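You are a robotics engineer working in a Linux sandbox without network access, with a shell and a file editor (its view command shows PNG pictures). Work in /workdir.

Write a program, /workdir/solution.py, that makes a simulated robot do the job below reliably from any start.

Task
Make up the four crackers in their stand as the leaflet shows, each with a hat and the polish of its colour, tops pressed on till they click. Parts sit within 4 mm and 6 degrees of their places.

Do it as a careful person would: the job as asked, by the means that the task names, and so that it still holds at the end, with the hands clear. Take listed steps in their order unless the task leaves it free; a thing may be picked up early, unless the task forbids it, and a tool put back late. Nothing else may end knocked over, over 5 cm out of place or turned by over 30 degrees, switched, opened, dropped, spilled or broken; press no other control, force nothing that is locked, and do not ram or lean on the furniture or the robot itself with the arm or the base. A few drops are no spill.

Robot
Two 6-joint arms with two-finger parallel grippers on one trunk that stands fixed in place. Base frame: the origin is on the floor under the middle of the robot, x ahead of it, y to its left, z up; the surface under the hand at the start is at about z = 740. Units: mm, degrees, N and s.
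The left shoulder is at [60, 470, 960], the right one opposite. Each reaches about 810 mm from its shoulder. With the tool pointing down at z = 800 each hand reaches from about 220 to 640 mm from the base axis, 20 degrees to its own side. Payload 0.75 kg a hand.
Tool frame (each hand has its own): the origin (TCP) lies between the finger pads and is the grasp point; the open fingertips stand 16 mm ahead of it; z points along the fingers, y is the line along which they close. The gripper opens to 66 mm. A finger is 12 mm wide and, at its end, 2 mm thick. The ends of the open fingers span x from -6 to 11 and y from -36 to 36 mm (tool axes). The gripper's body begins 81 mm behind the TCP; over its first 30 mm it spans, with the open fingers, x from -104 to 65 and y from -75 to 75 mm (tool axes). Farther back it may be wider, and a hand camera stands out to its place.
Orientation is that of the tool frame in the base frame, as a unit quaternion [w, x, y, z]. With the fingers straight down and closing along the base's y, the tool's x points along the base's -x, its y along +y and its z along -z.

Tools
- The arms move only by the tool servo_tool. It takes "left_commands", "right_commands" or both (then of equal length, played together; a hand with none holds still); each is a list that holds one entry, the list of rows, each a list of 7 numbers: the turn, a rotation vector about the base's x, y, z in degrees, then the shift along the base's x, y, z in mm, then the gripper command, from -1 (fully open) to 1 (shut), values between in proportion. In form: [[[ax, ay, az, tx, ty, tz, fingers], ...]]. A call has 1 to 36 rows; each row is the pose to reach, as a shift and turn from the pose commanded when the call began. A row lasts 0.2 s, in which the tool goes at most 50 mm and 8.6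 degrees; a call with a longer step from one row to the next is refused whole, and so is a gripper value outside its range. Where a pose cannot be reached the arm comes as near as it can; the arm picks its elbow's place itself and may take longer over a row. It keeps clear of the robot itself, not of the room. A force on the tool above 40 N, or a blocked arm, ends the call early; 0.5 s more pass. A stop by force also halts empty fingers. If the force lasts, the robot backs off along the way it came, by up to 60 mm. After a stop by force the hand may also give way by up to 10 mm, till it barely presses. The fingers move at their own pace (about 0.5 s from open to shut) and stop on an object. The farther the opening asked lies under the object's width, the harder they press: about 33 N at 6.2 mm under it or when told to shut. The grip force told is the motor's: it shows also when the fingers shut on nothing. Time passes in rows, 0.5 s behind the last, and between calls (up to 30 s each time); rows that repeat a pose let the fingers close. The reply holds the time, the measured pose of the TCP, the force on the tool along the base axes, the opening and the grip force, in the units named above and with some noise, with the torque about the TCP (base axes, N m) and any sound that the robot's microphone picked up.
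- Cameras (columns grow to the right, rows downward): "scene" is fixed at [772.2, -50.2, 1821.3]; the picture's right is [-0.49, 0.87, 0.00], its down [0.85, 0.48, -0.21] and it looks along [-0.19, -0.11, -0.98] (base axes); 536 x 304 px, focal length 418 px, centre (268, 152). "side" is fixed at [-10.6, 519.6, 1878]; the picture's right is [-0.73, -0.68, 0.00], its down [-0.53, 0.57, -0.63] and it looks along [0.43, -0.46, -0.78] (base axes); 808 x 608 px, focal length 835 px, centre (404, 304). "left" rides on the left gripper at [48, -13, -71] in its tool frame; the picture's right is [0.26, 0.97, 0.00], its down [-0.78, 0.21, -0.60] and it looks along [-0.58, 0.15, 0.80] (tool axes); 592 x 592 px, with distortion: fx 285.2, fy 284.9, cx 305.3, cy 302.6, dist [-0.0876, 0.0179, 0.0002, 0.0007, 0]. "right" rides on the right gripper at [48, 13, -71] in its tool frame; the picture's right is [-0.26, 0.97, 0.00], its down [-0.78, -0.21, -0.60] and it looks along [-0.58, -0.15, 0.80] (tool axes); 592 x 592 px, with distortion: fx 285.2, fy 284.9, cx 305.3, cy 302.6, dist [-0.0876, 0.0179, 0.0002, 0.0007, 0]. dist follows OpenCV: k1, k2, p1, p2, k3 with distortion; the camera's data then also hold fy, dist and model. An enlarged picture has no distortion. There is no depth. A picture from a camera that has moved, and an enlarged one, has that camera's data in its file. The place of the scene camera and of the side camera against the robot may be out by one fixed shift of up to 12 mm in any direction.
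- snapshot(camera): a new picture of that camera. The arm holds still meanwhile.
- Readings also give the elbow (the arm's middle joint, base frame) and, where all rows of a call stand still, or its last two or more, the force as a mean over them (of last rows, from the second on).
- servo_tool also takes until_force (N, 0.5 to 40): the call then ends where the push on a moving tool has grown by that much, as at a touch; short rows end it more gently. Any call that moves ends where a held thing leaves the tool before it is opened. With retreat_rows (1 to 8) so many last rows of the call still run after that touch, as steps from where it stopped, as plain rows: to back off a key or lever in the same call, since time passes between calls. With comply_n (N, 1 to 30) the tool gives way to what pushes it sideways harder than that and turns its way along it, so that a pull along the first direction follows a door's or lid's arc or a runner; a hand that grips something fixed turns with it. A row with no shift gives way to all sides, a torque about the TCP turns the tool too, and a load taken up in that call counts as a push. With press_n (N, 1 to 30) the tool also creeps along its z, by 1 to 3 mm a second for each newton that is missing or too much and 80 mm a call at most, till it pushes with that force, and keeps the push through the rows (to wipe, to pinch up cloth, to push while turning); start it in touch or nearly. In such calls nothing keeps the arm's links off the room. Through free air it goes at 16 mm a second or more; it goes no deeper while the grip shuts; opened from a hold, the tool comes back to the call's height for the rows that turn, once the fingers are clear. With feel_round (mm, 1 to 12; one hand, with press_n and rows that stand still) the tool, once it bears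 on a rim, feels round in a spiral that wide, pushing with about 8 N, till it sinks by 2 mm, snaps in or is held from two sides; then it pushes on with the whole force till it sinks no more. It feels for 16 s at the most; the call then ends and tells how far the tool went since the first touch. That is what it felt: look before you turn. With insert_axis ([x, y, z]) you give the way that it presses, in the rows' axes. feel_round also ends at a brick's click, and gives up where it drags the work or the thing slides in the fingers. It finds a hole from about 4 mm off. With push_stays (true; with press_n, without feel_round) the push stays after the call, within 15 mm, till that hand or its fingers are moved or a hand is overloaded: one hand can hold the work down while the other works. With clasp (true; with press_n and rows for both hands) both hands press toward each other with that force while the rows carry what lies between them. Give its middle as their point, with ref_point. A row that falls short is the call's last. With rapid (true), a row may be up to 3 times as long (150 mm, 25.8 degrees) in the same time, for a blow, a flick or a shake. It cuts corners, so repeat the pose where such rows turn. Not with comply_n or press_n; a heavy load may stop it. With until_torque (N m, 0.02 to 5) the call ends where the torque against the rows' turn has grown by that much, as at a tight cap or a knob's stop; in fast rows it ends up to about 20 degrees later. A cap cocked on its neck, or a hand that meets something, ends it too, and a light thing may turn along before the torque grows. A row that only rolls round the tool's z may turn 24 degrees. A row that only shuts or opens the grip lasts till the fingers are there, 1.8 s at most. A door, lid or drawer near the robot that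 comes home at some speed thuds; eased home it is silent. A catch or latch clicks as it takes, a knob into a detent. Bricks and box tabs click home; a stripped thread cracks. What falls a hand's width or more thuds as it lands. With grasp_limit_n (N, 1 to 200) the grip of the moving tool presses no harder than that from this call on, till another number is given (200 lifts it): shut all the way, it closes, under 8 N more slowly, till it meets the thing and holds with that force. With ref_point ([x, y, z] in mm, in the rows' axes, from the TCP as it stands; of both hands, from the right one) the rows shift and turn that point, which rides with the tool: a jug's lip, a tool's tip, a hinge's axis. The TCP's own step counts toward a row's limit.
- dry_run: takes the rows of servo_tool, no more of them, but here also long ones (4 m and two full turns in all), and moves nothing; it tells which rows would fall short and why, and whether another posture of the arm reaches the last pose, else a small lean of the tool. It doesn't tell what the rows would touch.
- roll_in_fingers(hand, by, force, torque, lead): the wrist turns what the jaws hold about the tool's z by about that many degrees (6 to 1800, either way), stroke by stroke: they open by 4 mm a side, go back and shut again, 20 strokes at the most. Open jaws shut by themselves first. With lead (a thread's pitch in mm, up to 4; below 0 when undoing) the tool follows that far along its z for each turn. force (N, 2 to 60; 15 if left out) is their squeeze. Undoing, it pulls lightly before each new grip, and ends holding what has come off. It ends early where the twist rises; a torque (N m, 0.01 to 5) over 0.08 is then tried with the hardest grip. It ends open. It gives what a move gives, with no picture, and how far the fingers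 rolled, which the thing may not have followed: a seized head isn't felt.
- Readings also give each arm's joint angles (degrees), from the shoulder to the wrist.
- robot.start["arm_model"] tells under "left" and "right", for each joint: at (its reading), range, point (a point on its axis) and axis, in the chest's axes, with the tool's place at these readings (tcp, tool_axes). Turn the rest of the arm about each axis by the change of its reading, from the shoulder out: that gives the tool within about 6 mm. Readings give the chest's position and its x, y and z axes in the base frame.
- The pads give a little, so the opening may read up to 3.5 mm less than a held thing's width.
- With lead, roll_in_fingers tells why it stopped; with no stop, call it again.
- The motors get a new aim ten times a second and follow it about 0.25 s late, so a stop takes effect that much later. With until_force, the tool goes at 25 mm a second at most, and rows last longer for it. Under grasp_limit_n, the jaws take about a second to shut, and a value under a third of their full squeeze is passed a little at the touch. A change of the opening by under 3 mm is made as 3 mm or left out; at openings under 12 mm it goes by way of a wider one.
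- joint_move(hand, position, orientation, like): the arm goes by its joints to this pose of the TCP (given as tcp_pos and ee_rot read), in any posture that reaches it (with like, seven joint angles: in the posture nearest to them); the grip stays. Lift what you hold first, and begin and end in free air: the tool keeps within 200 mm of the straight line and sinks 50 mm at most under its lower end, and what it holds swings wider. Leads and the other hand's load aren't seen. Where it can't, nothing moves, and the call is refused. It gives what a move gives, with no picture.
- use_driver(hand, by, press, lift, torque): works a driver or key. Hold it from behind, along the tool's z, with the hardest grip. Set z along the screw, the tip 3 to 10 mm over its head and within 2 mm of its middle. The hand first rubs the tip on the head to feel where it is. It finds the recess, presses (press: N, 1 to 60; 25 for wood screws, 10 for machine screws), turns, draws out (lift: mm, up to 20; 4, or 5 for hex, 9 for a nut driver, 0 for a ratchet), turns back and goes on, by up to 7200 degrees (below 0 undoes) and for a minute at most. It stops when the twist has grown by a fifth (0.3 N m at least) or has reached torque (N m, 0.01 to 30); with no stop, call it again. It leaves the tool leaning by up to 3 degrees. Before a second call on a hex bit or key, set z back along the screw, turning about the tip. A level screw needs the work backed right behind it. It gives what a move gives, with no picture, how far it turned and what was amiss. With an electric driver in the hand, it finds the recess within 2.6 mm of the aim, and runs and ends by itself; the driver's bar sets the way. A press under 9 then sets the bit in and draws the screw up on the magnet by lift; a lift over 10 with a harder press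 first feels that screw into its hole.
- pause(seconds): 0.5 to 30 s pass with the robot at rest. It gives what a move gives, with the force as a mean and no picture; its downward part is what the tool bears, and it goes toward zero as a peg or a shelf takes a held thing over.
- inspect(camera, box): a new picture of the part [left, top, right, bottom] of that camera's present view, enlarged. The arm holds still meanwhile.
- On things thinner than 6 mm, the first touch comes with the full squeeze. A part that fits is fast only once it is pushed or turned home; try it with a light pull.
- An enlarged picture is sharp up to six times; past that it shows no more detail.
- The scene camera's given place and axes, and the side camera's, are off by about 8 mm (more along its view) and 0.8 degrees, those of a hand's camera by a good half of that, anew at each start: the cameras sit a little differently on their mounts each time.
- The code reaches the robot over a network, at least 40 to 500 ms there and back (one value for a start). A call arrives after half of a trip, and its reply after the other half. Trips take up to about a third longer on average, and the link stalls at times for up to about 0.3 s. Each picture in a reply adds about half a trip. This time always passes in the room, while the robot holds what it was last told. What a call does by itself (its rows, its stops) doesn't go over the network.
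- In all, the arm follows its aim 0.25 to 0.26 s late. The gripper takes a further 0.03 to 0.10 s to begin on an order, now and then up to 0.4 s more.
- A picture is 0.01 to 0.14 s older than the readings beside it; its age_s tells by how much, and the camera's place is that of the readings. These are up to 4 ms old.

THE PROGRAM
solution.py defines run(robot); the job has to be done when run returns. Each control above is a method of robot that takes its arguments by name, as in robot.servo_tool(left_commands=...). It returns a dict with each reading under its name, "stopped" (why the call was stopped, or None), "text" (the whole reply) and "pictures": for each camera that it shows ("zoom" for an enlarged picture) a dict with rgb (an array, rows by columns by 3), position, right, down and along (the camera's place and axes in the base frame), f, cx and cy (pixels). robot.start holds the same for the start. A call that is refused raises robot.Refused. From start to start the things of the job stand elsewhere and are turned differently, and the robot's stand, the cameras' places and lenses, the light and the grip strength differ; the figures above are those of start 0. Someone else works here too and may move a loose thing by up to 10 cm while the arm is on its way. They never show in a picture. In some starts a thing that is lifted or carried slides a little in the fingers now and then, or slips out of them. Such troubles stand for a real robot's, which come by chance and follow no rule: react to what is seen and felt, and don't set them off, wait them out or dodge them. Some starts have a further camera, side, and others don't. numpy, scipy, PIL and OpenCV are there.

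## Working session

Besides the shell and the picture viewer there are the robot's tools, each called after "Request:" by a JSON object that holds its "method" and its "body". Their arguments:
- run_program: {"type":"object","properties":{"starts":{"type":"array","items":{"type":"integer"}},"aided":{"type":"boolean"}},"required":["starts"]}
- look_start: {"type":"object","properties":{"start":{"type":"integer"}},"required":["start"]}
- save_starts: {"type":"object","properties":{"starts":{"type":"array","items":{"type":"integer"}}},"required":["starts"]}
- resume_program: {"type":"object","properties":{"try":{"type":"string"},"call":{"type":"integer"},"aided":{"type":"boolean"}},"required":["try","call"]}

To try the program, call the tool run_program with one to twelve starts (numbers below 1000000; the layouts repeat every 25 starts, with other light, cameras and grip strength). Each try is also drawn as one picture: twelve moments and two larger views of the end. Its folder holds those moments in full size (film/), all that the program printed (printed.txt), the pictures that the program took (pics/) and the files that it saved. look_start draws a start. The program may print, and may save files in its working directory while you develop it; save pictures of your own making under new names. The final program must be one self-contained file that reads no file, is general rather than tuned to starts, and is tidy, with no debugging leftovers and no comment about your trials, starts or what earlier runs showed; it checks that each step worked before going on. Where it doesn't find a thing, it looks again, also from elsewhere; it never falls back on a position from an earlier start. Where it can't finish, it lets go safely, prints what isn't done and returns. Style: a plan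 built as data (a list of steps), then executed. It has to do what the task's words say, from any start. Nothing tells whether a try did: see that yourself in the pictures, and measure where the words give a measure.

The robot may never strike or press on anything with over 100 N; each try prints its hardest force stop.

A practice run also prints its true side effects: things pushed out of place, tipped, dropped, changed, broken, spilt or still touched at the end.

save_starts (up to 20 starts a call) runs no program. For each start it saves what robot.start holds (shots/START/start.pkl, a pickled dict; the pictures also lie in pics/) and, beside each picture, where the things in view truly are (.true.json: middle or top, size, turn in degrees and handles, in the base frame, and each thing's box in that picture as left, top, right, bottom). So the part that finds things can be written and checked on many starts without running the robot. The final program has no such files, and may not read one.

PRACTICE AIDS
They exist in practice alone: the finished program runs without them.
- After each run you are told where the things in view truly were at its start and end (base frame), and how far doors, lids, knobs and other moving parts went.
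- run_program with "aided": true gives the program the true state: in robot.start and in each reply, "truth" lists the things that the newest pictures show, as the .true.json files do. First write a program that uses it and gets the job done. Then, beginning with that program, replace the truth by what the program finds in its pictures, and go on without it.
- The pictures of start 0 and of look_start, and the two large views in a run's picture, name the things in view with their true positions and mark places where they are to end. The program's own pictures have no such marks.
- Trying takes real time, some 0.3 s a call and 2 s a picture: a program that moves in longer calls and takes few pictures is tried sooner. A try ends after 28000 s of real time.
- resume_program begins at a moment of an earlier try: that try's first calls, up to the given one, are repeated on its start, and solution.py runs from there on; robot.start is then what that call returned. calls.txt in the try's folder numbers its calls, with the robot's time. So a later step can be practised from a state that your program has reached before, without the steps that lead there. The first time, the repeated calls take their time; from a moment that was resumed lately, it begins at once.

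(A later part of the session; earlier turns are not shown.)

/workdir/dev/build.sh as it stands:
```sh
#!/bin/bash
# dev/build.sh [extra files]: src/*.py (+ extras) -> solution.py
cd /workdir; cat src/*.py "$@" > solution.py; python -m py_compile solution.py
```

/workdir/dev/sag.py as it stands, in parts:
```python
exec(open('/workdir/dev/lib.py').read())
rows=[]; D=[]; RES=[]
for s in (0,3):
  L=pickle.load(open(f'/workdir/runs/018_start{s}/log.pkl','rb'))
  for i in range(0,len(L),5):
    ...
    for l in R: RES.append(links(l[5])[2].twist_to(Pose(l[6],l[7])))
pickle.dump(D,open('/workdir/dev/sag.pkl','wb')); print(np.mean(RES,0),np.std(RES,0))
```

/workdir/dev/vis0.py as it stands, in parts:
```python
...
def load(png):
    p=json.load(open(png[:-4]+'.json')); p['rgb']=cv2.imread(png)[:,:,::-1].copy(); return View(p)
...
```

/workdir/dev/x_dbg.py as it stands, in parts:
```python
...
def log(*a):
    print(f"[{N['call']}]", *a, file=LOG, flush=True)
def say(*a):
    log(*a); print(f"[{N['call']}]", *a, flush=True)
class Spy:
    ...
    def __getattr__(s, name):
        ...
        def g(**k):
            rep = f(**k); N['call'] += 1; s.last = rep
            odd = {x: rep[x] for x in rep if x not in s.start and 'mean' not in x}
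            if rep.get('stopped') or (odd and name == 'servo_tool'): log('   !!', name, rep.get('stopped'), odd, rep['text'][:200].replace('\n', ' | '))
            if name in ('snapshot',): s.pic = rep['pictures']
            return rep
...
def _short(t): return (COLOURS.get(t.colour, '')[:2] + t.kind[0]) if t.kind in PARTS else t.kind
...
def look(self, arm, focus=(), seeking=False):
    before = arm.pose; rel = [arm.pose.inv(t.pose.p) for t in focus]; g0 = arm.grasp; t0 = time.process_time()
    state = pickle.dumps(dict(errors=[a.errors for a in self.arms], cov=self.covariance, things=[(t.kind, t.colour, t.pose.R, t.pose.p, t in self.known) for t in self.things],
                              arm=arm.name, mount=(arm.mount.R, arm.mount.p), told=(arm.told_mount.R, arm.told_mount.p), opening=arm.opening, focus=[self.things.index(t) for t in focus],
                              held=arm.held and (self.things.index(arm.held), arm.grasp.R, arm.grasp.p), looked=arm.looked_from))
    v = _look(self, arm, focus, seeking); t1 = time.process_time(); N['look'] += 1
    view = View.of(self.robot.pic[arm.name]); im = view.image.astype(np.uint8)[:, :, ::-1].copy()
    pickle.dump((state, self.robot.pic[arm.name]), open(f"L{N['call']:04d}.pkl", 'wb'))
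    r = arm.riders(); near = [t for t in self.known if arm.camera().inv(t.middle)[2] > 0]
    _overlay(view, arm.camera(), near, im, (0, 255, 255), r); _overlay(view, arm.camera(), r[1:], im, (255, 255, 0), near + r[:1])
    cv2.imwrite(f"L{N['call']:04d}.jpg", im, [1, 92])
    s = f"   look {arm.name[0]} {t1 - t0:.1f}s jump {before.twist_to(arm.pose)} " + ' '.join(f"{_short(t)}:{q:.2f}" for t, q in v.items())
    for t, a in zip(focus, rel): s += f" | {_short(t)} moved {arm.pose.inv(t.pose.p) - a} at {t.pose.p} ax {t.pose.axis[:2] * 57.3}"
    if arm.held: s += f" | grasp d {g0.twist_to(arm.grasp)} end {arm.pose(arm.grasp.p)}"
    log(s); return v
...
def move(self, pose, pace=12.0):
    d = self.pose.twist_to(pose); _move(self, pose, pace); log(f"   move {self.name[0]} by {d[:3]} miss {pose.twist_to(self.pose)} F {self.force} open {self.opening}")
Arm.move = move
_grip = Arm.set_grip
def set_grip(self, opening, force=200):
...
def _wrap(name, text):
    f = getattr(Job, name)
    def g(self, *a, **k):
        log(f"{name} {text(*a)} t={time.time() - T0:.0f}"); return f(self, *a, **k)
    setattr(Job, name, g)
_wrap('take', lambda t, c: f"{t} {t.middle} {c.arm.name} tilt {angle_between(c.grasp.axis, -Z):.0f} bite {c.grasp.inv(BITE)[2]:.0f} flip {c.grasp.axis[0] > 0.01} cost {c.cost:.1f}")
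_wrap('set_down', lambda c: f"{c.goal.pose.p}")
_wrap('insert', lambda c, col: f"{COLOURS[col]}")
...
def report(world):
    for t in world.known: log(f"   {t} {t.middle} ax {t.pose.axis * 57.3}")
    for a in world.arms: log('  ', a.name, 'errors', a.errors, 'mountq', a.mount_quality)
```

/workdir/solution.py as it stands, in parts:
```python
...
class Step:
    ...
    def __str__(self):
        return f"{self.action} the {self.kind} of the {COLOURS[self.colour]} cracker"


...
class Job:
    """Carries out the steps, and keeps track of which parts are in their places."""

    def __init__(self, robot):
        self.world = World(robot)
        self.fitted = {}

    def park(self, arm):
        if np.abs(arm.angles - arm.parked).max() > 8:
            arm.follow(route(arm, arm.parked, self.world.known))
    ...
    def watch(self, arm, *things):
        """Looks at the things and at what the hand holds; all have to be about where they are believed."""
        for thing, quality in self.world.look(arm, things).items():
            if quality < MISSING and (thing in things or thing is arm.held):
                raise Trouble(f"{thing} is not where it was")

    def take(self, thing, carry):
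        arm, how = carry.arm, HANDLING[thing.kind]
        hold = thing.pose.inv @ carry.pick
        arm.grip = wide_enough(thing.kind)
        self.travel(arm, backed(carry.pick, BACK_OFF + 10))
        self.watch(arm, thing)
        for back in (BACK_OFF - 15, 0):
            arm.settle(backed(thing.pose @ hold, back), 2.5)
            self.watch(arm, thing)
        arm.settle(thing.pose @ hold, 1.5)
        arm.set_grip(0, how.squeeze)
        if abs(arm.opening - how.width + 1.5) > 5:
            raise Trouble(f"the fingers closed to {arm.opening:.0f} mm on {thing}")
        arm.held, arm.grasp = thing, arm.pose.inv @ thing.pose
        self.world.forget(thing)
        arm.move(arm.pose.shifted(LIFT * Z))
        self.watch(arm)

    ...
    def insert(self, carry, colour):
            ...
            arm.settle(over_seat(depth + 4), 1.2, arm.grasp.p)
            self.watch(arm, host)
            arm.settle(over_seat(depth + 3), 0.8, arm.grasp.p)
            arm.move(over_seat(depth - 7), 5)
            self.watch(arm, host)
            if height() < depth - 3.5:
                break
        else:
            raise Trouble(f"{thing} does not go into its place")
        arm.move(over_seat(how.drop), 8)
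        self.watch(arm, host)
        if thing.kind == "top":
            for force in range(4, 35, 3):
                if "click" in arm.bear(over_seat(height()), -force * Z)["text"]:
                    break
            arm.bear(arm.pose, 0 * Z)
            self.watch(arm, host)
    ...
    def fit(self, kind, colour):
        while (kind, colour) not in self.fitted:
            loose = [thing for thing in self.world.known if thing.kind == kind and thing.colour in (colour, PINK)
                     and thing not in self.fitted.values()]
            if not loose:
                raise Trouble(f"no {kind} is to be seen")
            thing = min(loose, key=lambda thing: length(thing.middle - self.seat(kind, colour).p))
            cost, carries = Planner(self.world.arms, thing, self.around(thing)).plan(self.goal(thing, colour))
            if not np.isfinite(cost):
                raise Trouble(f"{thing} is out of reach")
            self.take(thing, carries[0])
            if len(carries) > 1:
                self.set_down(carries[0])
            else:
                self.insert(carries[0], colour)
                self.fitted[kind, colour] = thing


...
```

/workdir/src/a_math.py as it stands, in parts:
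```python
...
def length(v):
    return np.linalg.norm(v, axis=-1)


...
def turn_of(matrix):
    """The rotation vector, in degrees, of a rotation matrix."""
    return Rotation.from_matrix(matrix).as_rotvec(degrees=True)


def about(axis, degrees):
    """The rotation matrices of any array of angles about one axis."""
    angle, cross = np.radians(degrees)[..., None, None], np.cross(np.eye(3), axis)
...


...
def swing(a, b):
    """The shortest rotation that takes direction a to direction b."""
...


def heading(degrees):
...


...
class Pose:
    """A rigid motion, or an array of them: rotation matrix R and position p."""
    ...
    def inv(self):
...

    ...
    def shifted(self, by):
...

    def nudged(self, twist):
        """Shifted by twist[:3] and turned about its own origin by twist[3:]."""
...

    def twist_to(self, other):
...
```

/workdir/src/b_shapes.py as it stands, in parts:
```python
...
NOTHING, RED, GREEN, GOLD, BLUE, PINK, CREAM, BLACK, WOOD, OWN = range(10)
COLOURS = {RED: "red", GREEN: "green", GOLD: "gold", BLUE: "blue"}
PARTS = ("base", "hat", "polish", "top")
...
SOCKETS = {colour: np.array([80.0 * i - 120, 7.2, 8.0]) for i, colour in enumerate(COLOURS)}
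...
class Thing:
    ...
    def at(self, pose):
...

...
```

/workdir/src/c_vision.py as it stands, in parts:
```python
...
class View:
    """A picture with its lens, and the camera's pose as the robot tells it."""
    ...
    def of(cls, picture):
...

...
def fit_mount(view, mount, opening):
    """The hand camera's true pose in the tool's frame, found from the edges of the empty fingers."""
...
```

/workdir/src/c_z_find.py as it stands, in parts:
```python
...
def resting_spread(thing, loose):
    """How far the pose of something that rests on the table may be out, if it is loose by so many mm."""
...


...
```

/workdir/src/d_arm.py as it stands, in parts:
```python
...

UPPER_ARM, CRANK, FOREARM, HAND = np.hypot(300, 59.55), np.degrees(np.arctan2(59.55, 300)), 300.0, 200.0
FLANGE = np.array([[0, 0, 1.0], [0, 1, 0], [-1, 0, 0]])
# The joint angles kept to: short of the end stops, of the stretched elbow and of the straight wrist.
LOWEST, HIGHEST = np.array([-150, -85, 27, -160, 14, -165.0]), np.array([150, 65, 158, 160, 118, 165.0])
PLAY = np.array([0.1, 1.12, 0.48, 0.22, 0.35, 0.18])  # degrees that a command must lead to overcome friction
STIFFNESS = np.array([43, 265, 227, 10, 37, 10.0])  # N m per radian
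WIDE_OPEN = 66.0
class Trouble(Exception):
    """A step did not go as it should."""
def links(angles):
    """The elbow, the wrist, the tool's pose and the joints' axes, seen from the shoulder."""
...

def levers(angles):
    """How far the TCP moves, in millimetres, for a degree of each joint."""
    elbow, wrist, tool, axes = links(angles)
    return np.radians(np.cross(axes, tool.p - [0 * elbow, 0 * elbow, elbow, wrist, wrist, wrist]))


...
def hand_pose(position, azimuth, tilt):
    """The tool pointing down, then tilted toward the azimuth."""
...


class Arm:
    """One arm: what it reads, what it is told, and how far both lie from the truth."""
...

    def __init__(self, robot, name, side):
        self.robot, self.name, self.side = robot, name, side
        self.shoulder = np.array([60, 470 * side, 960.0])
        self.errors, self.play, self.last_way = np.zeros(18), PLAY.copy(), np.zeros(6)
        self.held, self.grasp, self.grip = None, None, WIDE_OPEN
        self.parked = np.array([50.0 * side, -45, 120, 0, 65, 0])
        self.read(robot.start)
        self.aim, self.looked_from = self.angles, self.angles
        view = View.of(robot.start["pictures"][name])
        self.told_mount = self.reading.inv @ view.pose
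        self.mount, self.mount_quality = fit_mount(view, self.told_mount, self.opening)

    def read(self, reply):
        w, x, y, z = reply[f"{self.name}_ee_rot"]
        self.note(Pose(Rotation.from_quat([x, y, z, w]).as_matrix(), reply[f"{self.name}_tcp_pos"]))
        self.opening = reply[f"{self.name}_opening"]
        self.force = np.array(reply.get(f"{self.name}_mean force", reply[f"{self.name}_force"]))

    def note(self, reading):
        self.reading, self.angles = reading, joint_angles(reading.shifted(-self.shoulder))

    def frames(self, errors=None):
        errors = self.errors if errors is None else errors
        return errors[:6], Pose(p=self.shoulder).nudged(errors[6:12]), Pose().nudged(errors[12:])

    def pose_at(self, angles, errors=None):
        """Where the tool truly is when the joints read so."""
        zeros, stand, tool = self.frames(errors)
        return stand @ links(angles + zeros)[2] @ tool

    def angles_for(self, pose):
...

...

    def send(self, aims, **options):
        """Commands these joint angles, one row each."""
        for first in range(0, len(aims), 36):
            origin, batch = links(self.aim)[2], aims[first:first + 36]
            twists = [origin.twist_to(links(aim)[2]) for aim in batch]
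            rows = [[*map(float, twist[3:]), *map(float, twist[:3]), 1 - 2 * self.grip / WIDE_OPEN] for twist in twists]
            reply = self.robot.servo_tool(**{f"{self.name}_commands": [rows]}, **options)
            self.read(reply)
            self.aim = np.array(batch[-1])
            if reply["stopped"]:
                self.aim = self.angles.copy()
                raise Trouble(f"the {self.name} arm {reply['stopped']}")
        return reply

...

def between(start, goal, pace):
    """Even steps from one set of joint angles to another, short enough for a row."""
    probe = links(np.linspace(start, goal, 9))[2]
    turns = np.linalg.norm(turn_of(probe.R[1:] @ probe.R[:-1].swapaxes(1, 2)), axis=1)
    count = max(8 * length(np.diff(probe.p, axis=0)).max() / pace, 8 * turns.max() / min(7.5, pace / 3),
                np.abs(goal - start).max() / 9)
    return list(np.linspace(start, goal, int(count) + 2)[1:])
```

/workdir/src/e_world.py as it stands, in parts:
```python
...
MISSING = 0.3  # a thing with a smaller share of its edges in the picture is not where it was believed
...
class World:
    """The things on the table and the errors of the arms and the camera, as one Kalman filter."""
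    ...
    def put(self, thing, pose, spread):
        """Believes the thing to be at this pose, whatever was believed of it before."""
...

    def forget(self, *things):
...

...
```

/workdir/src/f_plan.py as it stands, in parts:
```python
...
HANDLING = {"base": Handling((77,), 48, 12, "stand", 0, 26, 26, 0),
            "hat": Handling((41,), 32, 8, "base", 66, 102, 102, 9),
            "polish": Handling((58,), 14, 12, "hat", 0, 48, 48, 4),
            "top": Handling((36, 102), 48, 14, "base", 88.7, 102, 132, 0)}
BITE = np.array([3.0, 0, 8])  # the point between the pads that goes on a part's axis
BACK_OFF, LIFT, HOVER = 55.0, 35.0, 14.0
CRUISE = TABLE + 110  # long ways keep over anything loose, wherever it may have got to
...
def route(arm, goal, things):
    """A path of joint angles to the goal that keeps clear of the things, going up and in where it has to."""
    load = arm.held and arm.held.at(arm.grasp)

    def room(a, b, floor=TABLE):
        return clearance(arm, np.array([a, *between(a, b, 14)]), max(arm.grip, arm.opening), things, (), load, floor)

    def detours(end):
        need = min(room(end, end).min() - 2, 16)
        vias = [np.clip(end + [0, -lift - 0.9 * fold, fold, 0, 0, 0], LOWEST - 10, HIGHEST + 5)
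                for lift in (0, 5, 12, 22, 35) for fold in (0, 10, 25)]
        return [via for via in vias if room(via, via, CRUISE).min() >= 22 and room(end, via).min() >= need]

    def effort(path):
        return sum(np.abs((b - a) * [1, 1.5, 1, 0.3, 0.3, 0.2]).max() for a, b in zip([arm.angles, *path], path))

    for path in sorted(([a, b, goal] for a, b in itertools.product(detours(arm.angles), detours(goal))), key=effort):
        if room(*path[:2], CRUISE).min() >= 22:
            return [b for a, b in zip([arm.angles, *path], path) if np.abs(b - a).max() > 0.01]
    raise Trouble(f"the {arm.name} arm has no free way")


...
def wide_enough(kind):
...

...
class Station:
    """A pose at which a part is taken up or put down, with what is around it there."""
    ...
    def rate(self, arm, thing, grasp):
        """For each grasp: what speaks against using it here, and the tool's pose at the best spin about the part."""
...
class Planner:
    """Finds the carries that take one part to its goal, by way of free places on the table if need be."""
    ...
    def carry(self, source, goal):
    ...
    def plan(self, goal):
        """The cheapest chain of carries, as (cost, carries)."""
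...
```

```bash
cd /workdir; cat > /tmp/t.py <<'E'
exec(open('/workdir/dev/lib.py').read())
from scipy.optimize import least_squares
np.set_printoptions(precision=3)
L=sum([pickle.load(open(f'/workdir/runs/018_start{s}/log.pkl','rb')) for s in (0,3)],[])
Q=np.array([l[5] for l in L]); P=Pose(np.array([l[6] for l in L]),np.array([l[7] for l in L]))
def res(x):
    global UPPER_ARM,CRANK,FOREARM,HAND
    UPPER_ARM,CRANK,FOREARM,HAND=x[:4]; T=links(Q)[2]
    return np.c_[(P.p-T.p-x[4:7])/.3,turn_of(P.R@T.R.swapaxes(1,2))/.07].ravel()
x0=np.array([UPPER_ARM,CRANK,FOREARM,HAND,0,0,0]); r=least_squares(res,x0); print(x0,r.x,np.sqrt(np.diag(np.linalg.inv(r.jac.T@r.jac))),r.fun.reshape(-1,6).std(0),r.fun.reshape(-1,6).mean(0))
res(x0)
D=pickle.load(open('/workdir/dev/sag.pkl','rb')); q=np.array([d[2] for d in D]); b=np.array([d[3] for d in D]); pl=np.array([d[4] for d in D])
el,wr,tool,ax=links(q); org=np.stack([0*el,0*el,el,wr,wr,wr],1)
for back in (60,100,130,160,200):
    pt=tool.p-back*tool.axis; lev=-np.radians(np.cross(ax,pt[:,None]-org))[...,2]
    k=(lev*b).sum(0)/np.maximum((lev*lev).sum(0),1e-9); print(back,k,(b-lev*k).std(0),(b-lev*k).mean(0))
A=np.c_[np.ones(len(b)),b[:,1]]; print(np.linalg.lstsq(A,pl[:,1],rcond=None)[0],(pl[:,1]-A@np.linalg.lstsq(A,pl[:,1],rcond=None)[0]).std(),pl.mean(0),b.mean(0))
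E
python /tmp/t.py
```

```text
[305.853  11.227 300.    200.      0.      0.      0.   ] [305.866  11.232 299.934 199.736   0.074   0.004  -0.008] [0.062 0.011 0.089 0.071 0.104 0.026 0.099] [0.716 1.028 1.208 0.942 0.994 1.06 ] [-0.     0.    -0.    -0.067 -0.57  -0.045]
60 [0.    0.152 0.054 0.282 0.134 0.   ] [0.051 0.07  0.154 0.18  0.118 0.171] [-0.008 -0.013  0.011 -0.013 -0.014 -0.012]
100 [0.    0.158 0.058 0.395 0.188 0.   ] [0.051 0.072 0.148 0.18  0.118 0.171] [-0.008 -0.013  0.008 -0.013 -0.014 -0.012]
130 [ 0.     0.163  0.061  0.564  0.268 -0.   ] [0.051 0.079 0.143 0.18  0.118 0.171] [-0.008 -0.013  0.006 -0.013 -0.014 -0.012]
160 [0.    0.168 0.064 0.987 0.469 0.   ] [0.051 0.09  0.138 0.18  0.118 0.171] [-0.008 -0.012  0.003 -0.013 -0.014 -0.012]
200 [ 0.     0.175  0.069 -0.    -0.     0.   ] [0.051 0.109 0.131 0.235 0.149 0.171] [-0.008 -0.009  0.    -0.001  0.11  -0.012]
[0.583 0.457] 0.07439838186110012 [0.153 1.191 0.496 0.263 0.298 0.178] [-0.008  1.331  0.347 -0.001  0.11  -0.012]
```

```bash
cd /workdir; python - <<'E'
p='/workdir/src/d_arm.py'; s=open(p).read()
s=s.replace("300.0, 200.0\n","300.0, 199.7\n")
s=s.replace('''PLAY = np.array([0.1, 1.12, 0.48, 0.22, 0.35, 0.18])  # degrees that a command must lead to overcome friction
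''','''SAG = np.array([0, 0.155, 0.056, 0.33, 0.155, 0])  # degrees that a joint gives way, for each unit of the hand's lever
PLAY = np.array([0.15, 0.58, 0.5, 0.26, 0.3, 0.18])  # degrees that a command must lead to overcome friction,
PLAY_BY_SAG = np.array([0, 0.46, 0, 0, 0, 0])  # and how that grows with the load
''')
s=s.replace('''def levers(angles):
    """How far the TCP moves, in millimetres, for a degree of each joint."""
    elbow, wrist, tool, axes = links(angles)
    return np.radians(np.cross(axes, tool.p - [0 * elbow, 0 * elbow, elbow, wrist, wrist, wrist]))
''','''def levers(angles, point=(0, 0, 0)):
    """How far a point of the tool moves, in millimetres, for a degree of each joint."""
    elbow, wrist, tool, axes = links(angles)
    return np.radians(np.cross(axes, tool(point) - [0 * elbow, 0 * elbow, elbow, wrist, wrist, wrist]))
''')
a=s.index("    def __init__(self, robot, name, side):"); b=s.index("    def frames(self")
s=s[:a]+'''    def __init__(self, robot, name, side):
        self.robot, self.name, self.side = robot, name, side
        self.shoulder, self.mirror = np.array([60, 470 * side, 960.0]), np.array([-side, 1, 1, -side, 1, -side])
        self.errors, self.more_sag, self.more_play = np.zeros(18), np.zeros(6), np.zeros(6)
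        self.held, self.grasp, self.grip = None, None, WIDE_OPEN
        self.parked = np.array([50.0 * side, -45, 120, 0, 65, 0])
        self.read(robot.start)
        self.aim, self.looked_from = self.command(self.angles), self.angles
        view = View.of(robot.start["pictures"][name])
        self.told_mount = self.reading.inv @ view.pose
        self.mount, self.mount_quality = fit_mount(view, self.told_mount, self.opening)

    def read(self, reply):
        w, x, y, z = reply[f"{self.name}_ee_rot"]
        self.angles = np.delete(reply[f"{self.name}_joint angles"], 2) * self.mirror
        self.note(Pose(Rotation.from_quat([x, y, z, w]).as_matrix(), reply[f"{self.name}_tcp_pos"]), 0.03)
        self.opening = reply[f"{self.name}_opening"]
        self.force = np.array(reply.get(f"{self.name}_mean force", reply[f"{self.name}_force"]))

    def note(self, reading, doubt=0.3):
        """Refines the joint angles, known to so many degrees, by a reading of the tool's pose."""
        _, _, tool, axes = links(self.angles)
        slopes = np.c_[levers(self.angles), axes]
        weighted = slopes / np.array([0.1, 0.1, 0.1, 0.05, 0.05, 0.05]) ** 2
        self.reading = reading
        self.angles = self.angles + np.linalg.solve(weighted @ slopes.T + np.eye(6) / doubt**2,
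                                                    weighted @ tool.shifted(self.shoulder).twist_to(reading))

'''+s[b:]
a=s.index("    def send(self"); b=s.index("def between(")
s=s[:a]+'''    def command(self, angles, way=0):
        """What the joints must be told to end at these angles, coming each its way (-1 or 1), or to rest there (0)."""
        sag = -SAG * levers(angles, -80 * Z)[:, 2]
        return angles - sag - self.more_sag + way * (PLAY + PLAY_BY_SAG * np.abs(sag) + self.more_play)

    def heed(self, reply, aim):
        self.read(reply)
        self.aim = self.angles if reply["stopped"] else aim
        if reply["stopped"]:
            raise Trouble(f"the {self.name} arm was stopped: {reply['stopped']}")
        return reply

    def send(self, aims, **options):
        """Commands these joint angles, one row each."""
        for first in range(0, len(aims), 36):
            origin, batch = links(self.aim)[2], aims[first:first + 36]
            twists = [origin.twist_to(links(aim)[2]) for aim in batch]
            rows = [[*map(float, twist[3:]), *map(float, twist[:3]), 1 - 2 * self.grip / WIDE_OPEN] for twist in twists]
            reply = self.heed(self.robot.servo_tool(**{f"{self.name}_commands": [rows]}, **options), batch[-1])
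        return reply

    def step(self, change):
        """Turns some joints a little and lets the others rest. This ends more exactly than rows do."""
        aim = self.command(self.angles + change, np.sign(change))
        tool = links(aim)[2].shifted(self.shoulder)
        self.heed(self.robot.joint_move(hand=self.name, position=tool.p.tolist(),
                                        orientation=np.roll(Rotation.from_matrix(tool.R).as_quat(), 1).tolist(),
                                        like=np.insert(aim * self.mirror, 2, 0).tolist()), aim)

    def follow(self, path, pace=40.0):
        """Moves the joints along a path, taking up their play wherever they start or turn back."""
        aims = [self.aim]
        for start, goal in zip([self.angles, *path], path):
            way = np.sign(goal - start) * (np.abs(goal - start) > 0.05)
            if np.abs(aims[-1] - self.command(start, way)).max() > 0.25:
                aims += between(aims[-1], self.command(start, way), 45)
            aims += between(aims[-1], self.command(goal, way), pace)
        self.send(aims[1:] + aims[-1:])
        if pace > 30:
            miss = np.clip(self.angles - goal, -0.4, 0.4) * (np.abs(goal - start) > 3)
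            self.more_sag, self.more_play = self.more_sag + 0.08 * miss, self.more_play - 0.08 * way * miss

    def move(self, pose, pace=12.0):
        """Moves the tool along a straight line."""
        start, twist = self.pose, self.pose.twist_to(pose)
        shares = np.linspace(0, 1, int(length(twist[:3]) / 25) + 2)[1:]
        path = [self.angles_for(start.nudged(share * twist)) for share in shares]
        if not (np.abs(np.diff([self.angles, *path], axis=0)) < 60).all():
            raise Trouble(f"the {self.name} arm cannot go straight to where it should")
        self.follow(path, pace)

    def set_grip(self, opening, force=200):
        self.grip = opening
        self.send([self.aim] * 2, grasp_limit_n=force)

    def bear(self, pose, force):
        """Pushes with this force against what holds the tool at this pose."""
        angles = self.angles_for(pose)
        give = np.degrees(np.degrees(levers(angles) @ force) / 1000 / STIFFNESS)
        aim = self.command(angles, np.clip(give / PLAY, -1, 1)) + give
        return self.send(between(self.aim, aim, 8) + [aim] * 2)


'''+s[b:]
s=s.replace("[150, 65, 158,","[150, 67, 158,")
open(p,'w').write(s)
E
cat > src/g_job.py <<'E'


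# ------------------------------------------------------------------------------------- the job

# Where the hands go to look the table over: bearing from the shoulder (inward), reach, height, roll and lean.
LOOKOUTS = ((40, 330, 1040, 0, 0), (70, 380, 1020, -35, 12), (40, 500, 1020, 30, -12), (5, 400, 1030, -20, 10))


@dataclass
class Step:
    action: str
    kind: str
    colour: int

    def __str__(self):
        return f"{self.action} the {self.kind} of the {COLOURS[self.colour]} cracker"


def backed(tool, by):
    return tool.shifted(-by * tool.axis)


class Job:
    """Carries out the steps, and keeps track of which parts are in their places."""

    def __init__(self, robot):
        self.world = World(robot)
        self.fitted = {}

    def park(self, arm):
        if np.abs(arm.angles - arm.parked).max() > 8:
            arm.follow(route(arm, arm.parked, self.world.known))

    def travel(self, arm, pose):
        for other in self.world.arms:
            if other is not arm:
                self.park(other)
        arm.follow(route(arm, arm.angles_for(pose), self.world.known))

    def survey(self):
        for arm in self.world.arms:
            self.park(arm)
        self.world.survey()

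    def look_around(self):
        for arm in self.world.arms:
            for inward, reach, height, roll, lean in LOOKOUTS:
                azimuth = -arm.side * inward
                pose = hand_pose((arm.shoulder + reach * heading(azimuth)) * [1, 1, 0] + height * Z, azimuth, 0)
                self.travel(arm, pose @ Pose(about(X, lean) @ about(Z, roll)))
                self.world.look(arm, seeking=True)

    def watch(self, arm, *things):
        """Looks at the things and at what the hand holds; all have to be about where they are believed."""
        for thing, quality in self.world.look(arm, things).items():
            if quality < MISSING and (thing in things or thing is arm.held):
                raise Trouble(f"{thing} is not where it was")

    def take(self, thing, carry):
        arm, how = carry.arm, HANDLING[thing.kind]
        hold = thing.pose.inv @ carry.pick
        arm.grip = wide_enough(thing.kind)
        self.travel(arm, backed(carry.pick, BACK_OFF))
        self.watch(arm, thing)
        for _ in range(4):
            arm.move(backed(thing.pose @ hold, 28))
            self.watch(arm, thing)
            arm.move(thing.pose @ hold)
            self.watch(arm, thing)
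            if length(arm.pose(BITE) - (thing.pose @ hold)(BITE)) < 3.2:
                break
        arm.set_grip(0, how.squeeze)
        if abs(arm.opening - how.width + 1.5) > 5:
            raise Trouble(f"the fingers closed to {arm.opening:.0f} mm on {thing}")
        arm.held, arm.grasp = thing, arm.pose.inv @ thing.pose
        self.world.forget(thing)
        arm.move(arm.pose.shifted(LIFT * Z))
        self.watch(arm)

    def let_go(self, arm, pose, spread):
        thing, arm.held = arm.held, None
        arm.set_grip(wide_enough(thing.kind))
        self.world.put(thing, pose, spread)
        arm.move(backed(arm.pose, BACK_OFF))
        self.watch(arm, thing)

    def placing(self, arm, station):
        """The pose, spin included, at which the arm can best put what it holds at the station."""
        costs, tools = station.rate(arm, arm.held, arm.grasp[None])
        if not np.isfinite(costs[0]):
            raise Trouble(f"{arm.held} lies so in the fingers that it cannot be put there")
        return tools[0] @ arm.grasp

    def set_down(self, arm, station):
        place = self.placing(arm, station)
        self.travel(arm, place.shifted(LIFT * Z) @ arm.grasp.inv)
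        self.watch(arm)
        arm.move(place.shifted(-1 * Z) @ arm.grasp.inv, 8)
        self.let_go(arm, place, resting_spread(arm.held.at(place), 3))

    def host(self, kind, colour):
        return self.world.stand if kind == "base" else self.fitted[HANDLING[kind].host, colour]

    def seat(self, kind, colour):
        return self.host(kind, colour).pose @ Pose(p=SOCKETS[colour] if kind == "base" else HANDLING[kind].seat * Z)

    def goal(self, thing, colour):
        how = HANDLING[thing.kind]
        hosts = [self.world.stand] + [part for (_, its), part in self.fitted.items() if its == colour]
        return Station(self.seat(thing.kind, colour).shifted(how.drop * Z), self.around(thing), hosts,
                       how.clear - how.seat - how.drop + HOVER)

    def around(self, thing):
        return [other for other in self.world.known if other is not thing]

    def enter(self, arm, mouth):
        """Steers the held part's end over a mouth by the light joints, then lowers it in by the shoulder alone."""
        end = arm.grasp.p
        for tolerance in (0.5, 0.6, 0.7, 0.8, 1.0, 1.3, np.inf):
            slopes, way = levers(arm.angles + arm.errors[:6], end), mouth - arm.pose(end)
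            aside = (way - slopes[1] * min(way[2], 0) / slopes[1, 2])[:2]
            if length(aside) < tolerance:
                break
            ease = np.array([0.1, 0, 0, 1, 1, 0])
            change = ease * np.linalg.lstsq((slopes[:, :2] * ease[:, None]).T, aside, rcond=None)[0]
            arm.step(change * (length(slopes * change[:, None]) > 0.25))
        arm.step(np.eye(6)[1] * (way[2] - 7) / slopes[1, 2])

    def insert(self, arm, colour):
        thing = arm.held
        how, host, planned = HANDLING[thing.kind], self.host(thing.kind, colour), self.placing(arm, self.goal(thing, colour))
        depth = how.mouth - how.seat

        def over_seat(height):
            seat = self.seat(thing.kind, colour)
            return Pose(swing(planned.axis, seat.axis) @ planned.R, seat(height * Z)) @ arm.grasp.inv

        def height():
            return self.seat(thing.kind, colour).inv(arm.pose(arm.grasp.p))[2]

        self.travel(arm, over_seat(how.clear - how.seat + HOVER))
        self.watch(arm, host)
        for _ in range(5):
            arm.move(over_seat(depth + 7), 8)
            self.watch(arm, host)
            if height() > depth + 2:
                self.enter(arm, self.seat(thing.kind, colour)(depth * Z))
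                self.watch(arm, host)
                if height() < depth - 3.5:
                    break
            arm.move(over_seat(depth + HOVER + 4))
            self.watch(arm, host)
        else:
            raise Trouble(f"{thing} does not go into its place")
        arm.move(over_seat(how.drop), 8)
        self.watch(arm, host)
        if thing.kind == "top":
            for force in range(4, 35, 3):
                if "click" in arm.bear(over_seat(height()), -force * Z)["text"]:
                    break
            arm.bear(arm.pose, 0 * Z)
            self.watch(arm, host)
        self.let_go(arm, over_seat(0) @ arm.grasp, [1.5, 1.5, 3, 1.5, 1.5, 0.01])

    def fit(self, kind, colour):
        while (kind, colour) not in self.fitted:
            loose = [thing for thing in self.world.known if thing.kind == kind and thing.colour in (colour, PINK)
                     and thing not in self.fitted.values()]
            if not loose:
                raise Trouble(f"no {kind} is to be seen")
            thing = min(loose, key=lambda thing: length(thing.middle - self.seat(kind, colour).p))
            cost, carries = Planner(self.world.arms, thing, self.around(thing)).plan(self.goal(thing, colour))
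            if not np.isfinite(cost):
                raise Trouble(f"{thing} is out of reach")
            self.take(thing, carries[0])
            if len(carries) > 1:
                self.set_down(carries[0].arm, carries[0].goal)
            else:
                self.insert(carries[0].arm, colour)
                self.fitted[kind, colour] = thing
E
python - <<'E'
p='/workdir/src/f_plan.py'; s=open(p).read()
s=s.replace("BACK_OFF, LIFT, HOVER = 55.0, 35.0, 14.0","BACK_OFF, LIFT, HOVER = 55.0, 35.0, 20.0")
s=s.replace('''    load = arm.held and arm.held.at(arm.grasp)

    def room''','''    load = arm.held and arm.held.at(arm.grasp)
    if not np.isfinite(goal).all():
        raise Trouble(f"the {arm.name} arm does not reach there")

    def room''')
open(p,'w').write(s)
p='/workdir/dev/x_dbg.py'; s=open(p).read()
s=s.replace("if x not in s.start and 'mean' not in x}","if x not in s.start and 'mean' not in x and 'joints allow' not in x}")
s=s.replace("rep['text'][:200].replace('\\n', ' | '))","[l for l in rep['text'].split('\\n') if not l.startswith(('clock','left','right','chest'))])")
s=s.replace('''_wrap('set_down', lambda c: f"{c.goal.pose.p}")''','''_wrap('set_down', lambda a, st: f"{st.pose.p}")''')
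s=s.replace('''_grip = Arm''','''_step = Arm.step
def step(self, change):
    a, e = self.angles, self.pose(self.grasp.p); want = self.pose_at(a + change)(self.grasp.p); _step(self, change)
    log(f"   step {np.array2string(change, precision=2)} by {want - e} miss {self.pose(self.grasp.p) - want} dq miss {np.array2string(self.angles - a - change, precision=2)} F {self.force}")
Arm.step = step
_grip = Arm''')
s=s.replace('''jump {before.twist_to(arm.pose)} " + ' '.join(f"{_short(t)}:{q:.2f}" for t, q in v.items())''','''jump {before.twist_to(arm.pose)[:3]} " + ' '.join(f"{_short(t)}:{q*100:.0f}" for t, q in v.items() if t in focus or t is arm.held or q < .35)''')
s=s.replace("miss {pose.twist_to(self.pose)} F {self.force} open {self.opening}","miss {pose.twist_to(self.pose)[:3]} F {self.force} op {self.opening}")
s=s.replace("log('  ', a.name, 'errors', a.errors, 'mountq', a.mount_quality)","log('  ', a.name, 'errors', a.errors, 'mountq', a.mount_quality, 'more', a.more_sag * 10, a.more_play * 10)")
open(p,'w').write(s)
E
cat > dev/x_t1.py <<'E'
def run(robot):
    job = Job(Spy(robot))
    try:
        job.survey(); job.look_around(); say('lost', [str(t) for t in job.world.lost])
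        for kind in PARTS:
            for attempt in range(2):
                try:
                    job.fit(kind, BLUE); say('done', kind); break
                except Trouble as t:
                    say('trouble', t)
                    if any(a.held for a in job.world.arms): raise
                    for a in job.world.arms:
                        if a.pose.p[2] < 950: a.set_grip(66); a.move(backed(a.pose, 40))
                    job.survey()
    except Trouble:
        say(traceback.format_exc()[-200:])
    report(job.world)
E
dev/build.sh dev/x_dbg.py dev/x_t1.py
```

```text
(no output)
```

Request:
{"method": "run_program", "body": {"starts": [0,3]}}

```text
start 0: the program ran to its end; ended at 286 s after 126 calls; force stops 0; side effects: cr polish blue is still touched; cr polish blue does not stay where it was left; picture: runs/019_start0/film.png
truly, at the start (base frame, mm): cracker stand middle [653.0, -80.0, 757.0], turned 91.0 degrees; red cracker base middle [499.0, -271.0, 791.0], turned 93.0 degrees; rolled paper hat middle [541.0, -13.0, 764.0], turned -7.0 degrees; red nail polish middle [535.0, 175.0, 773.0], turned -16.0 degrees; green cracker base middle [639.0, 174.0, 791.0], turned -54.0 degrees; rolled paper hat middle [479.0, -17.0, 764.0], turned 17.0 degrees; green nail polish middle [612.0, -420.0, 773.0], turned 81.0 degrees; gold cracker base middle [708.0, -387.0, 791.0], turned 33.0 degrees; rolled paper hat middle [402.0, -360.0, 764.0], turned -85.0 degrees; gold nail polish middle [621.0, -377.0, 773.0], turned 167.0 degrees; blue cracker base middle [367.0, -11.0, 791.0], turned 173.0 degrees; rolled paper hat middle [483.0, -484.0, 764.0], turned -157.0 degrees; blue nail polish middle [635.0, -312.0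, 773.0], turned -41.0 degrees; red cracker top middle [570.0, 271.0, 764.0], turned -19.0 degrees; green cracker top middle [407.0, -180.0, 764.0], turned -121.0 degrees; gold cracker top middle [416.0, 157.0, 764.0], turned 124.0 degrees
truly, at the end (base frame, mm): cracker stand middle [653.0, -80.0, 757.0], turned 91.0 degrees; red cracker base middle [499.0, -271.0, 791.0], turned 93.0 degrees; rolled paper hat middle [644.0, 40.0, 838.0], turned 61.0 degrees; red nail polish middle [535.0, 175.0, 773.0], turned -16.0 degrees; green cracker base middle [639.0, 174.0, 791.0], turned -54.0 degrees; rolled paper hat middle [479.0, -17.0, 764.0], turned 17.0 degrees; green nail polish middle [612.0, -420.0, 773.0], turned 81.0 degrees; gold cracker base middle [708.0, -387.0, 791.0], turned 33.0 degrees; rolled paper hat middle [402.0, -360.0, 764.0], turned -85.0 degrees; gold nail polish middle [621.0, -377.0, 773.0], turned 167.0 degrees; blue cracker base middle [644.0, 40.0, 799.0], turned 155.0 degrees; rolled paper hat middle [483.0, -484.0, 764.0], turned -157.0 degrees; blue nail polish middle [644.0, 41.0, 891.0], turned -93.0 degrees; red cracker top middle [570.0, 271.0, 764.0], turned -19.0 degrees; green cracker top middle [407.0, -180.0, 764.0], turned -121.0 degrees; gold cracker top middle [416.0, 157.0, 764.0], turned 124.0 degrees
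[11] survey 16s lost ['the stand', 'green base', 'green polish']
[28] lost []
[58] done base
[79] done hat
[126] trouble the hat is not where it was
[126]  insert
    self.watch(arm, host)
    ~~~~~~~~~~^^^^^^^^^^^
  File "solution.py", line 1246, in watch
    raise Trouble(f"{thing} is not where it was")
<run_path>.Trouble: the hat is not where it was

start 3: the program ran to its end; ended at 142 s after 82 calls; force stops 0; side effects: cr hat3 is still touched; picture: runs/019_start3/film.png
truly, at the start (base frame, mm): cracker stand middle [609.0, -86.0, 757.0], turned -109.0 degrees; red cracker base middle [445.0, -194.0, 791.0], turned -13.0 degrees; rolled paper hat middle [677.0, 139.0, 764.0], turned 165.0 degrees; red nail polish middle [352.0, -27.0, 773.0], turned -67.0 degrees; green cracker base middle [453.0, 324.0, 791.0], turned 125.0 degrees; rolled paper hat middle [427.0, 99.0, 764.0], turned 1.0 degrees; green nail polish middle [616.0, -286.0, 773.0], turned 1.0 degrees; gold cracker base middle [334.0, -247.0, 791.0], turned 149.0 degrees; rolled paper hat middle [272.0, -357.0, 764.0], turned -39.0 degrees; gold nail polish middle [448.0, -118.0, 773.0], turned -77.0 degrees; blue cracker base middle [258.0, -15.0, 791.0], turned -27.0 degrees; rolled paper hat middle [676.0, -315.0, 764.0], turned 75.0 degrees; blue nail polish middle [515.0, -296.0, 773.0], turned -76.0 degrees; red cracker top middle [589.0, 232.0, 764.0], turned -177.0 degrees; green cracker top middle [403.0, -497.0, 764.0], turned 159.0 degrees; gold cracker top middle [407.0, 7.0, 764.0], turned -91.0 degrees
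truly, at the end (base frame, mm): cracker stand middle [609.0, -86.0, 757.0], turned -109.0 degrees; red cracker base middle [445.0, -194.0, 791.0], turned -13.0 degrees; rolled paper hat middle [677.0, 139.0, 764.0], turned 165.0 degrees; red nail polish middle [352.0, -27.0, 773.0], turned -67.0 degrees; green cracker base middle [453.0, 324.0, 791.0], turned 125.0 degrees; rolled paper hat middle [427.0, 99.0, 764.0], turned 1.0 degrees; green nail polish middle [616.0, -286.0, 773.0], turned 1.0 degrees; gold cracker base middle [334.0, -247.0, 791.0], turned 149.0 degrees; rolled paper hat middle [272.0, -357.0, 764.0], turned -39.0 degrees; gold nail polish middle [448.0, -118.0, 773.0], turned -77.0 degrees; blue cracker base middle [578.0, -204.0, 800.0], turned -61.0 degrees; rolled paper hat middle [579.0, -207.0, 865.0], turned 63.0 degrees; blue nail polish middle [515.0, -296.0, 773.0], turned -76.0 degrees; red cracker top middle [589.0, 232.0, 764.0], turned -177.0 degrees; green cracker top middle [403.0, -497.0, 764.0], turned 159.0 degrees; gold cracker top middle [407.0, 7.0, 764.0], turned -91.0 degrees
[11] survey 16s lost []
[28] lost []
[50] done base
[82] trouble blue base is not where it was
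[82] nsert
    self.watch(arm, host)
    ~~~~~~~~~~^^^^^^^^^^^
  File "solution.py", line 1246, in watch
    raise Trouble(f"{thing} is not where it was")
<run_path>.Trouble: blue base is not where it was
```

```bash
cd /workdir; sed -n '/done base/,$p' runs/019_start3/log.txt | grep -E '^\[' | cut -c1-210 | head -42
```

```text
[50] done base
[50] take the hat [ 676.4 -314.7  764.1] right tilt 30 bite 41 flip False cost 0.1 t=122
[50]    route r 0.2s [ 33.  43.  50. -15.  77.  67.] [ 23.  38.  59. -30.  56.  65.] [ 23.  50.  59. -30.  56.  65.]
[52]    look r 0.1s jump [ 0.9 -1.4 -0.9] h:43 | h moved [ 1.3  0.7 -2. ] at [ 675.7 -314.4  740.2] ax [0. 0.]
[53]    move r by [  7.6  -3.2 -24.7] miss [ 2.6 -2.1  2.6] F [-6.8 -2.1  1.2] op 49.9
[54]    look r 0.1s jump [ 0.9 -1.2 -1.3] h:55 | h moved [ 1.   1.  -2.4] at [ 675.  -313.9  740.5] ax [-0.  0.]
[55]    move r by [  7.9  -3.2 -25.4] miss [ 1.8 -0.9  2.4] F [-7.2 -2.6  0.3] op 49.9
[56]    look r 0.1s jump [ 0.8 -1.2 -0.2] h:60 | h moved [ 1.2  0.7 -1. ] at [ 674.8 -313.6  740.5] ax [-0.1  0.1]
[57]    move r by [-15.    9.4  22.1] miss [-0.7 -0.7 -1.1] F [ 8.4  2.1 -1.3] op 49.9
[58]    look r 0.1s jump [ 0.4 -0.4  0. ] h:68 | h moved [ 0.5  0.3 -0.4] at [ 674.6 -313.6  740.6] ax [-0.   0.1]
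[59]    move r by [ 12.3  -5.8 -23. ] miss [ 0.5 -1.6  1.2] F [-6.4 -3.   1.3] op 49.9
[60]    look r 0.1s jump [ 0.6 -1.   0.2] h:63 blt:34 | h moved [ 1.   0.7 -0.4] at [ 674.6 -313.5  740.6] ax [-0.   0.1]
[61]    move r by [-13.1   9.7  22.8] miss [-2.2 -2.3 -3.1] F [ 6.6  4.  -2.4] op 49.9
[62]    look r 0.1s jump [ 0.3 -0.5  0.1] h:64 | h moved [ 0.5  0.4 -0.3] at [ 674.5 -313.4  740.7] ax [-0.   0.1]
[63]    move r by [ 13.9  -4.1 -21.2] miss [ 2.7 -1.2  0.8] F [-6.7 -2.7  1.7] op 49.9
[64]    look r 0.1s jump [ 0.5 -0.6 -0.1] h:63 blt:31 | h moved [ 0.7  0.3 -0.5] at [ 674.6 -313.4  740.7] ax [-0.   0.1]
[65]    move r by [-15.2   8.8  23.5] miss [-2.3 -2.2 -3.9] F [ 7.6  3.1 -1.9] op 49.9
[66]    look r 0.1s jump [ 0.6 -0.4 -0.1] h:65 | h moved [ 0.6  0.1 -0.6] at [ 674.4 -313.3  740.7] ax [-0.   0.1]
[67]    move r by [ 13.7  -4.5 -20.2] miss [ 0.8 -0.4  1.9] F [-6.8 -2.5  1.1] op 49.9
[68]    look r 0.1s jump [ 0.4 -0.7  0. ] h:66 blt:32 | h moved [ 0.7  0.5 -0.4] at [ 674.5 -313.3  740.7] ax [-0.   0.1]
[69]    grip 0 8 -> 33.1 ff 8.5
[70]    move r by [ 0.  0. 35.] miss [-0.5 -0.8 -1.8] F [-0.6 -0.3 -2.3] op 33.1
[71]    look r 0.1s jump [ 0.6 -0.2  0.5] h:63 | grasp d [ 0.5  1.  -0.2  0.3  0.3 -0.2] end [ 674.5 -313.7  774.4]
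[71] insert blue t=150
[71]    route r 0.3s [ 22.  43.  52. -30.  56.  62.] [ 38.  40.  53. -32.  77.  83.] [ 38.  45.  53. -32.  77.  83.]
[73]    look r 0.2s jump [0.2 0.3 0.9] h:63 blb:57 | blb moved [ 1.1 -0.3  0.6] at [ 577.3 -202.   747.9] ax [0.  0.2] | grasp d [-0.3  0.2  0.3 -0.3 -0.3  0.2] end [ 580.7 -199.4  869. ]
[74]    move r by [ -2.8  -2.6 -12.1] miss [ 1.4 -1.1 -1. ] F [ 6.4  5.2 -0.6] op 33.1
[75]    look r 0.2s jump [ 0.3 -0.7  0.1] h:66 blb:59 | blb moved [ 0.9  0.5 -0.4] at [ 577.2 -202.   747.9] ax [0.1 0.2] | grasp d [ 0.1 -0.1 -0.1  0.1  0.  -0.1] end [ 578.9 -203.5  856.1]
[76]    step [ 0.    0.    0.    0.55 -0.25  0.  ] by [-0.6  2.3 -0.9] miss [1.  0.9 0.4] dq miss [ 0.03 -0.07  0.11 -0.11 -0.37  0.19] F [3.  2.6 0.2]
[77]    step [-0.    0.    0.    0.07  0.33  0.  ] by [-1.2 -0.8 -0.2] miss [ 0.5  0.9 -0.2] dq miss [-0.04 -0.   -0.    0.16 -0.26 -0.11] F [ 3.2  2.4 -0.1]
[78]    step [-0.    0.    0.   -0.    0.24  0.  ] by [-0.7 -0.7 -0.1] miss [-0.8 -0.8  0.4] dq miss [-0.   -0.03 -0.02 -0.    0.3   0.04] F [ 0.5  0.8 -0.9]
[79]    step [ 0.    0.    0.   -0.   -0.27  0.  ] by [0.8 0.8 0.1] miss [ 1.3  1.  -0. ] dq miss [-0.02 -0.    0.02  0.02 -0.43 -0.02] F [3.8 3.6 0. ]
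[80]    step [-0.    0.    0.   -0.    0.39  0.  ] by [-1.2 -1.2 -0.1] miss [ 0.6  0.5 -0. ] dq miss [-0.01  0.01 -0.01  0.   -0.19 -0.09] F [ 3.7  2.  -0.4]
[81]    step [0.   1.24 0.   0.   0.   0.  ] by [ -1.9  -1.4 -12.5] miss [-0.3 -0.9  0.4] dq miss [-0.01 -0.04  0.02 -0.11  0.2   0.09] F [-4.9 -4.2 -0.6]
[82]    look r 0.2s jump [ 0.1 -0.5 -0.8] h:60 blb:21 | blb moved [ 0.2  0.7 -1.1] at [ 577.2 -202.   748. ] ax [0.1 0.2] | grasp d [-0.9  0.1  0.  -0.1 -1.8  0. ] end [ 577.4 -204.1  843. ]
[82] trouble blue base is not where it was
[82] nsert
[82]    the leaflet [ 835.8 -116.4  868.3] ax [ 0.1  0.1 57.3]
[82]    the stand [609.2 -85.  756.8] ax [ 0.3 -0.2 57.3]
[82]    gold top [407.1   8.9 764. ] ax [ -1.3 -57.3  -0. ]
[82]    red top [588.7 234.3 763.8] ax [-57.3  -2.3  -0.1]
[82]    green top [ 402.  -497.2  763.9] ax [-53.6  20.3  -0. ]
```

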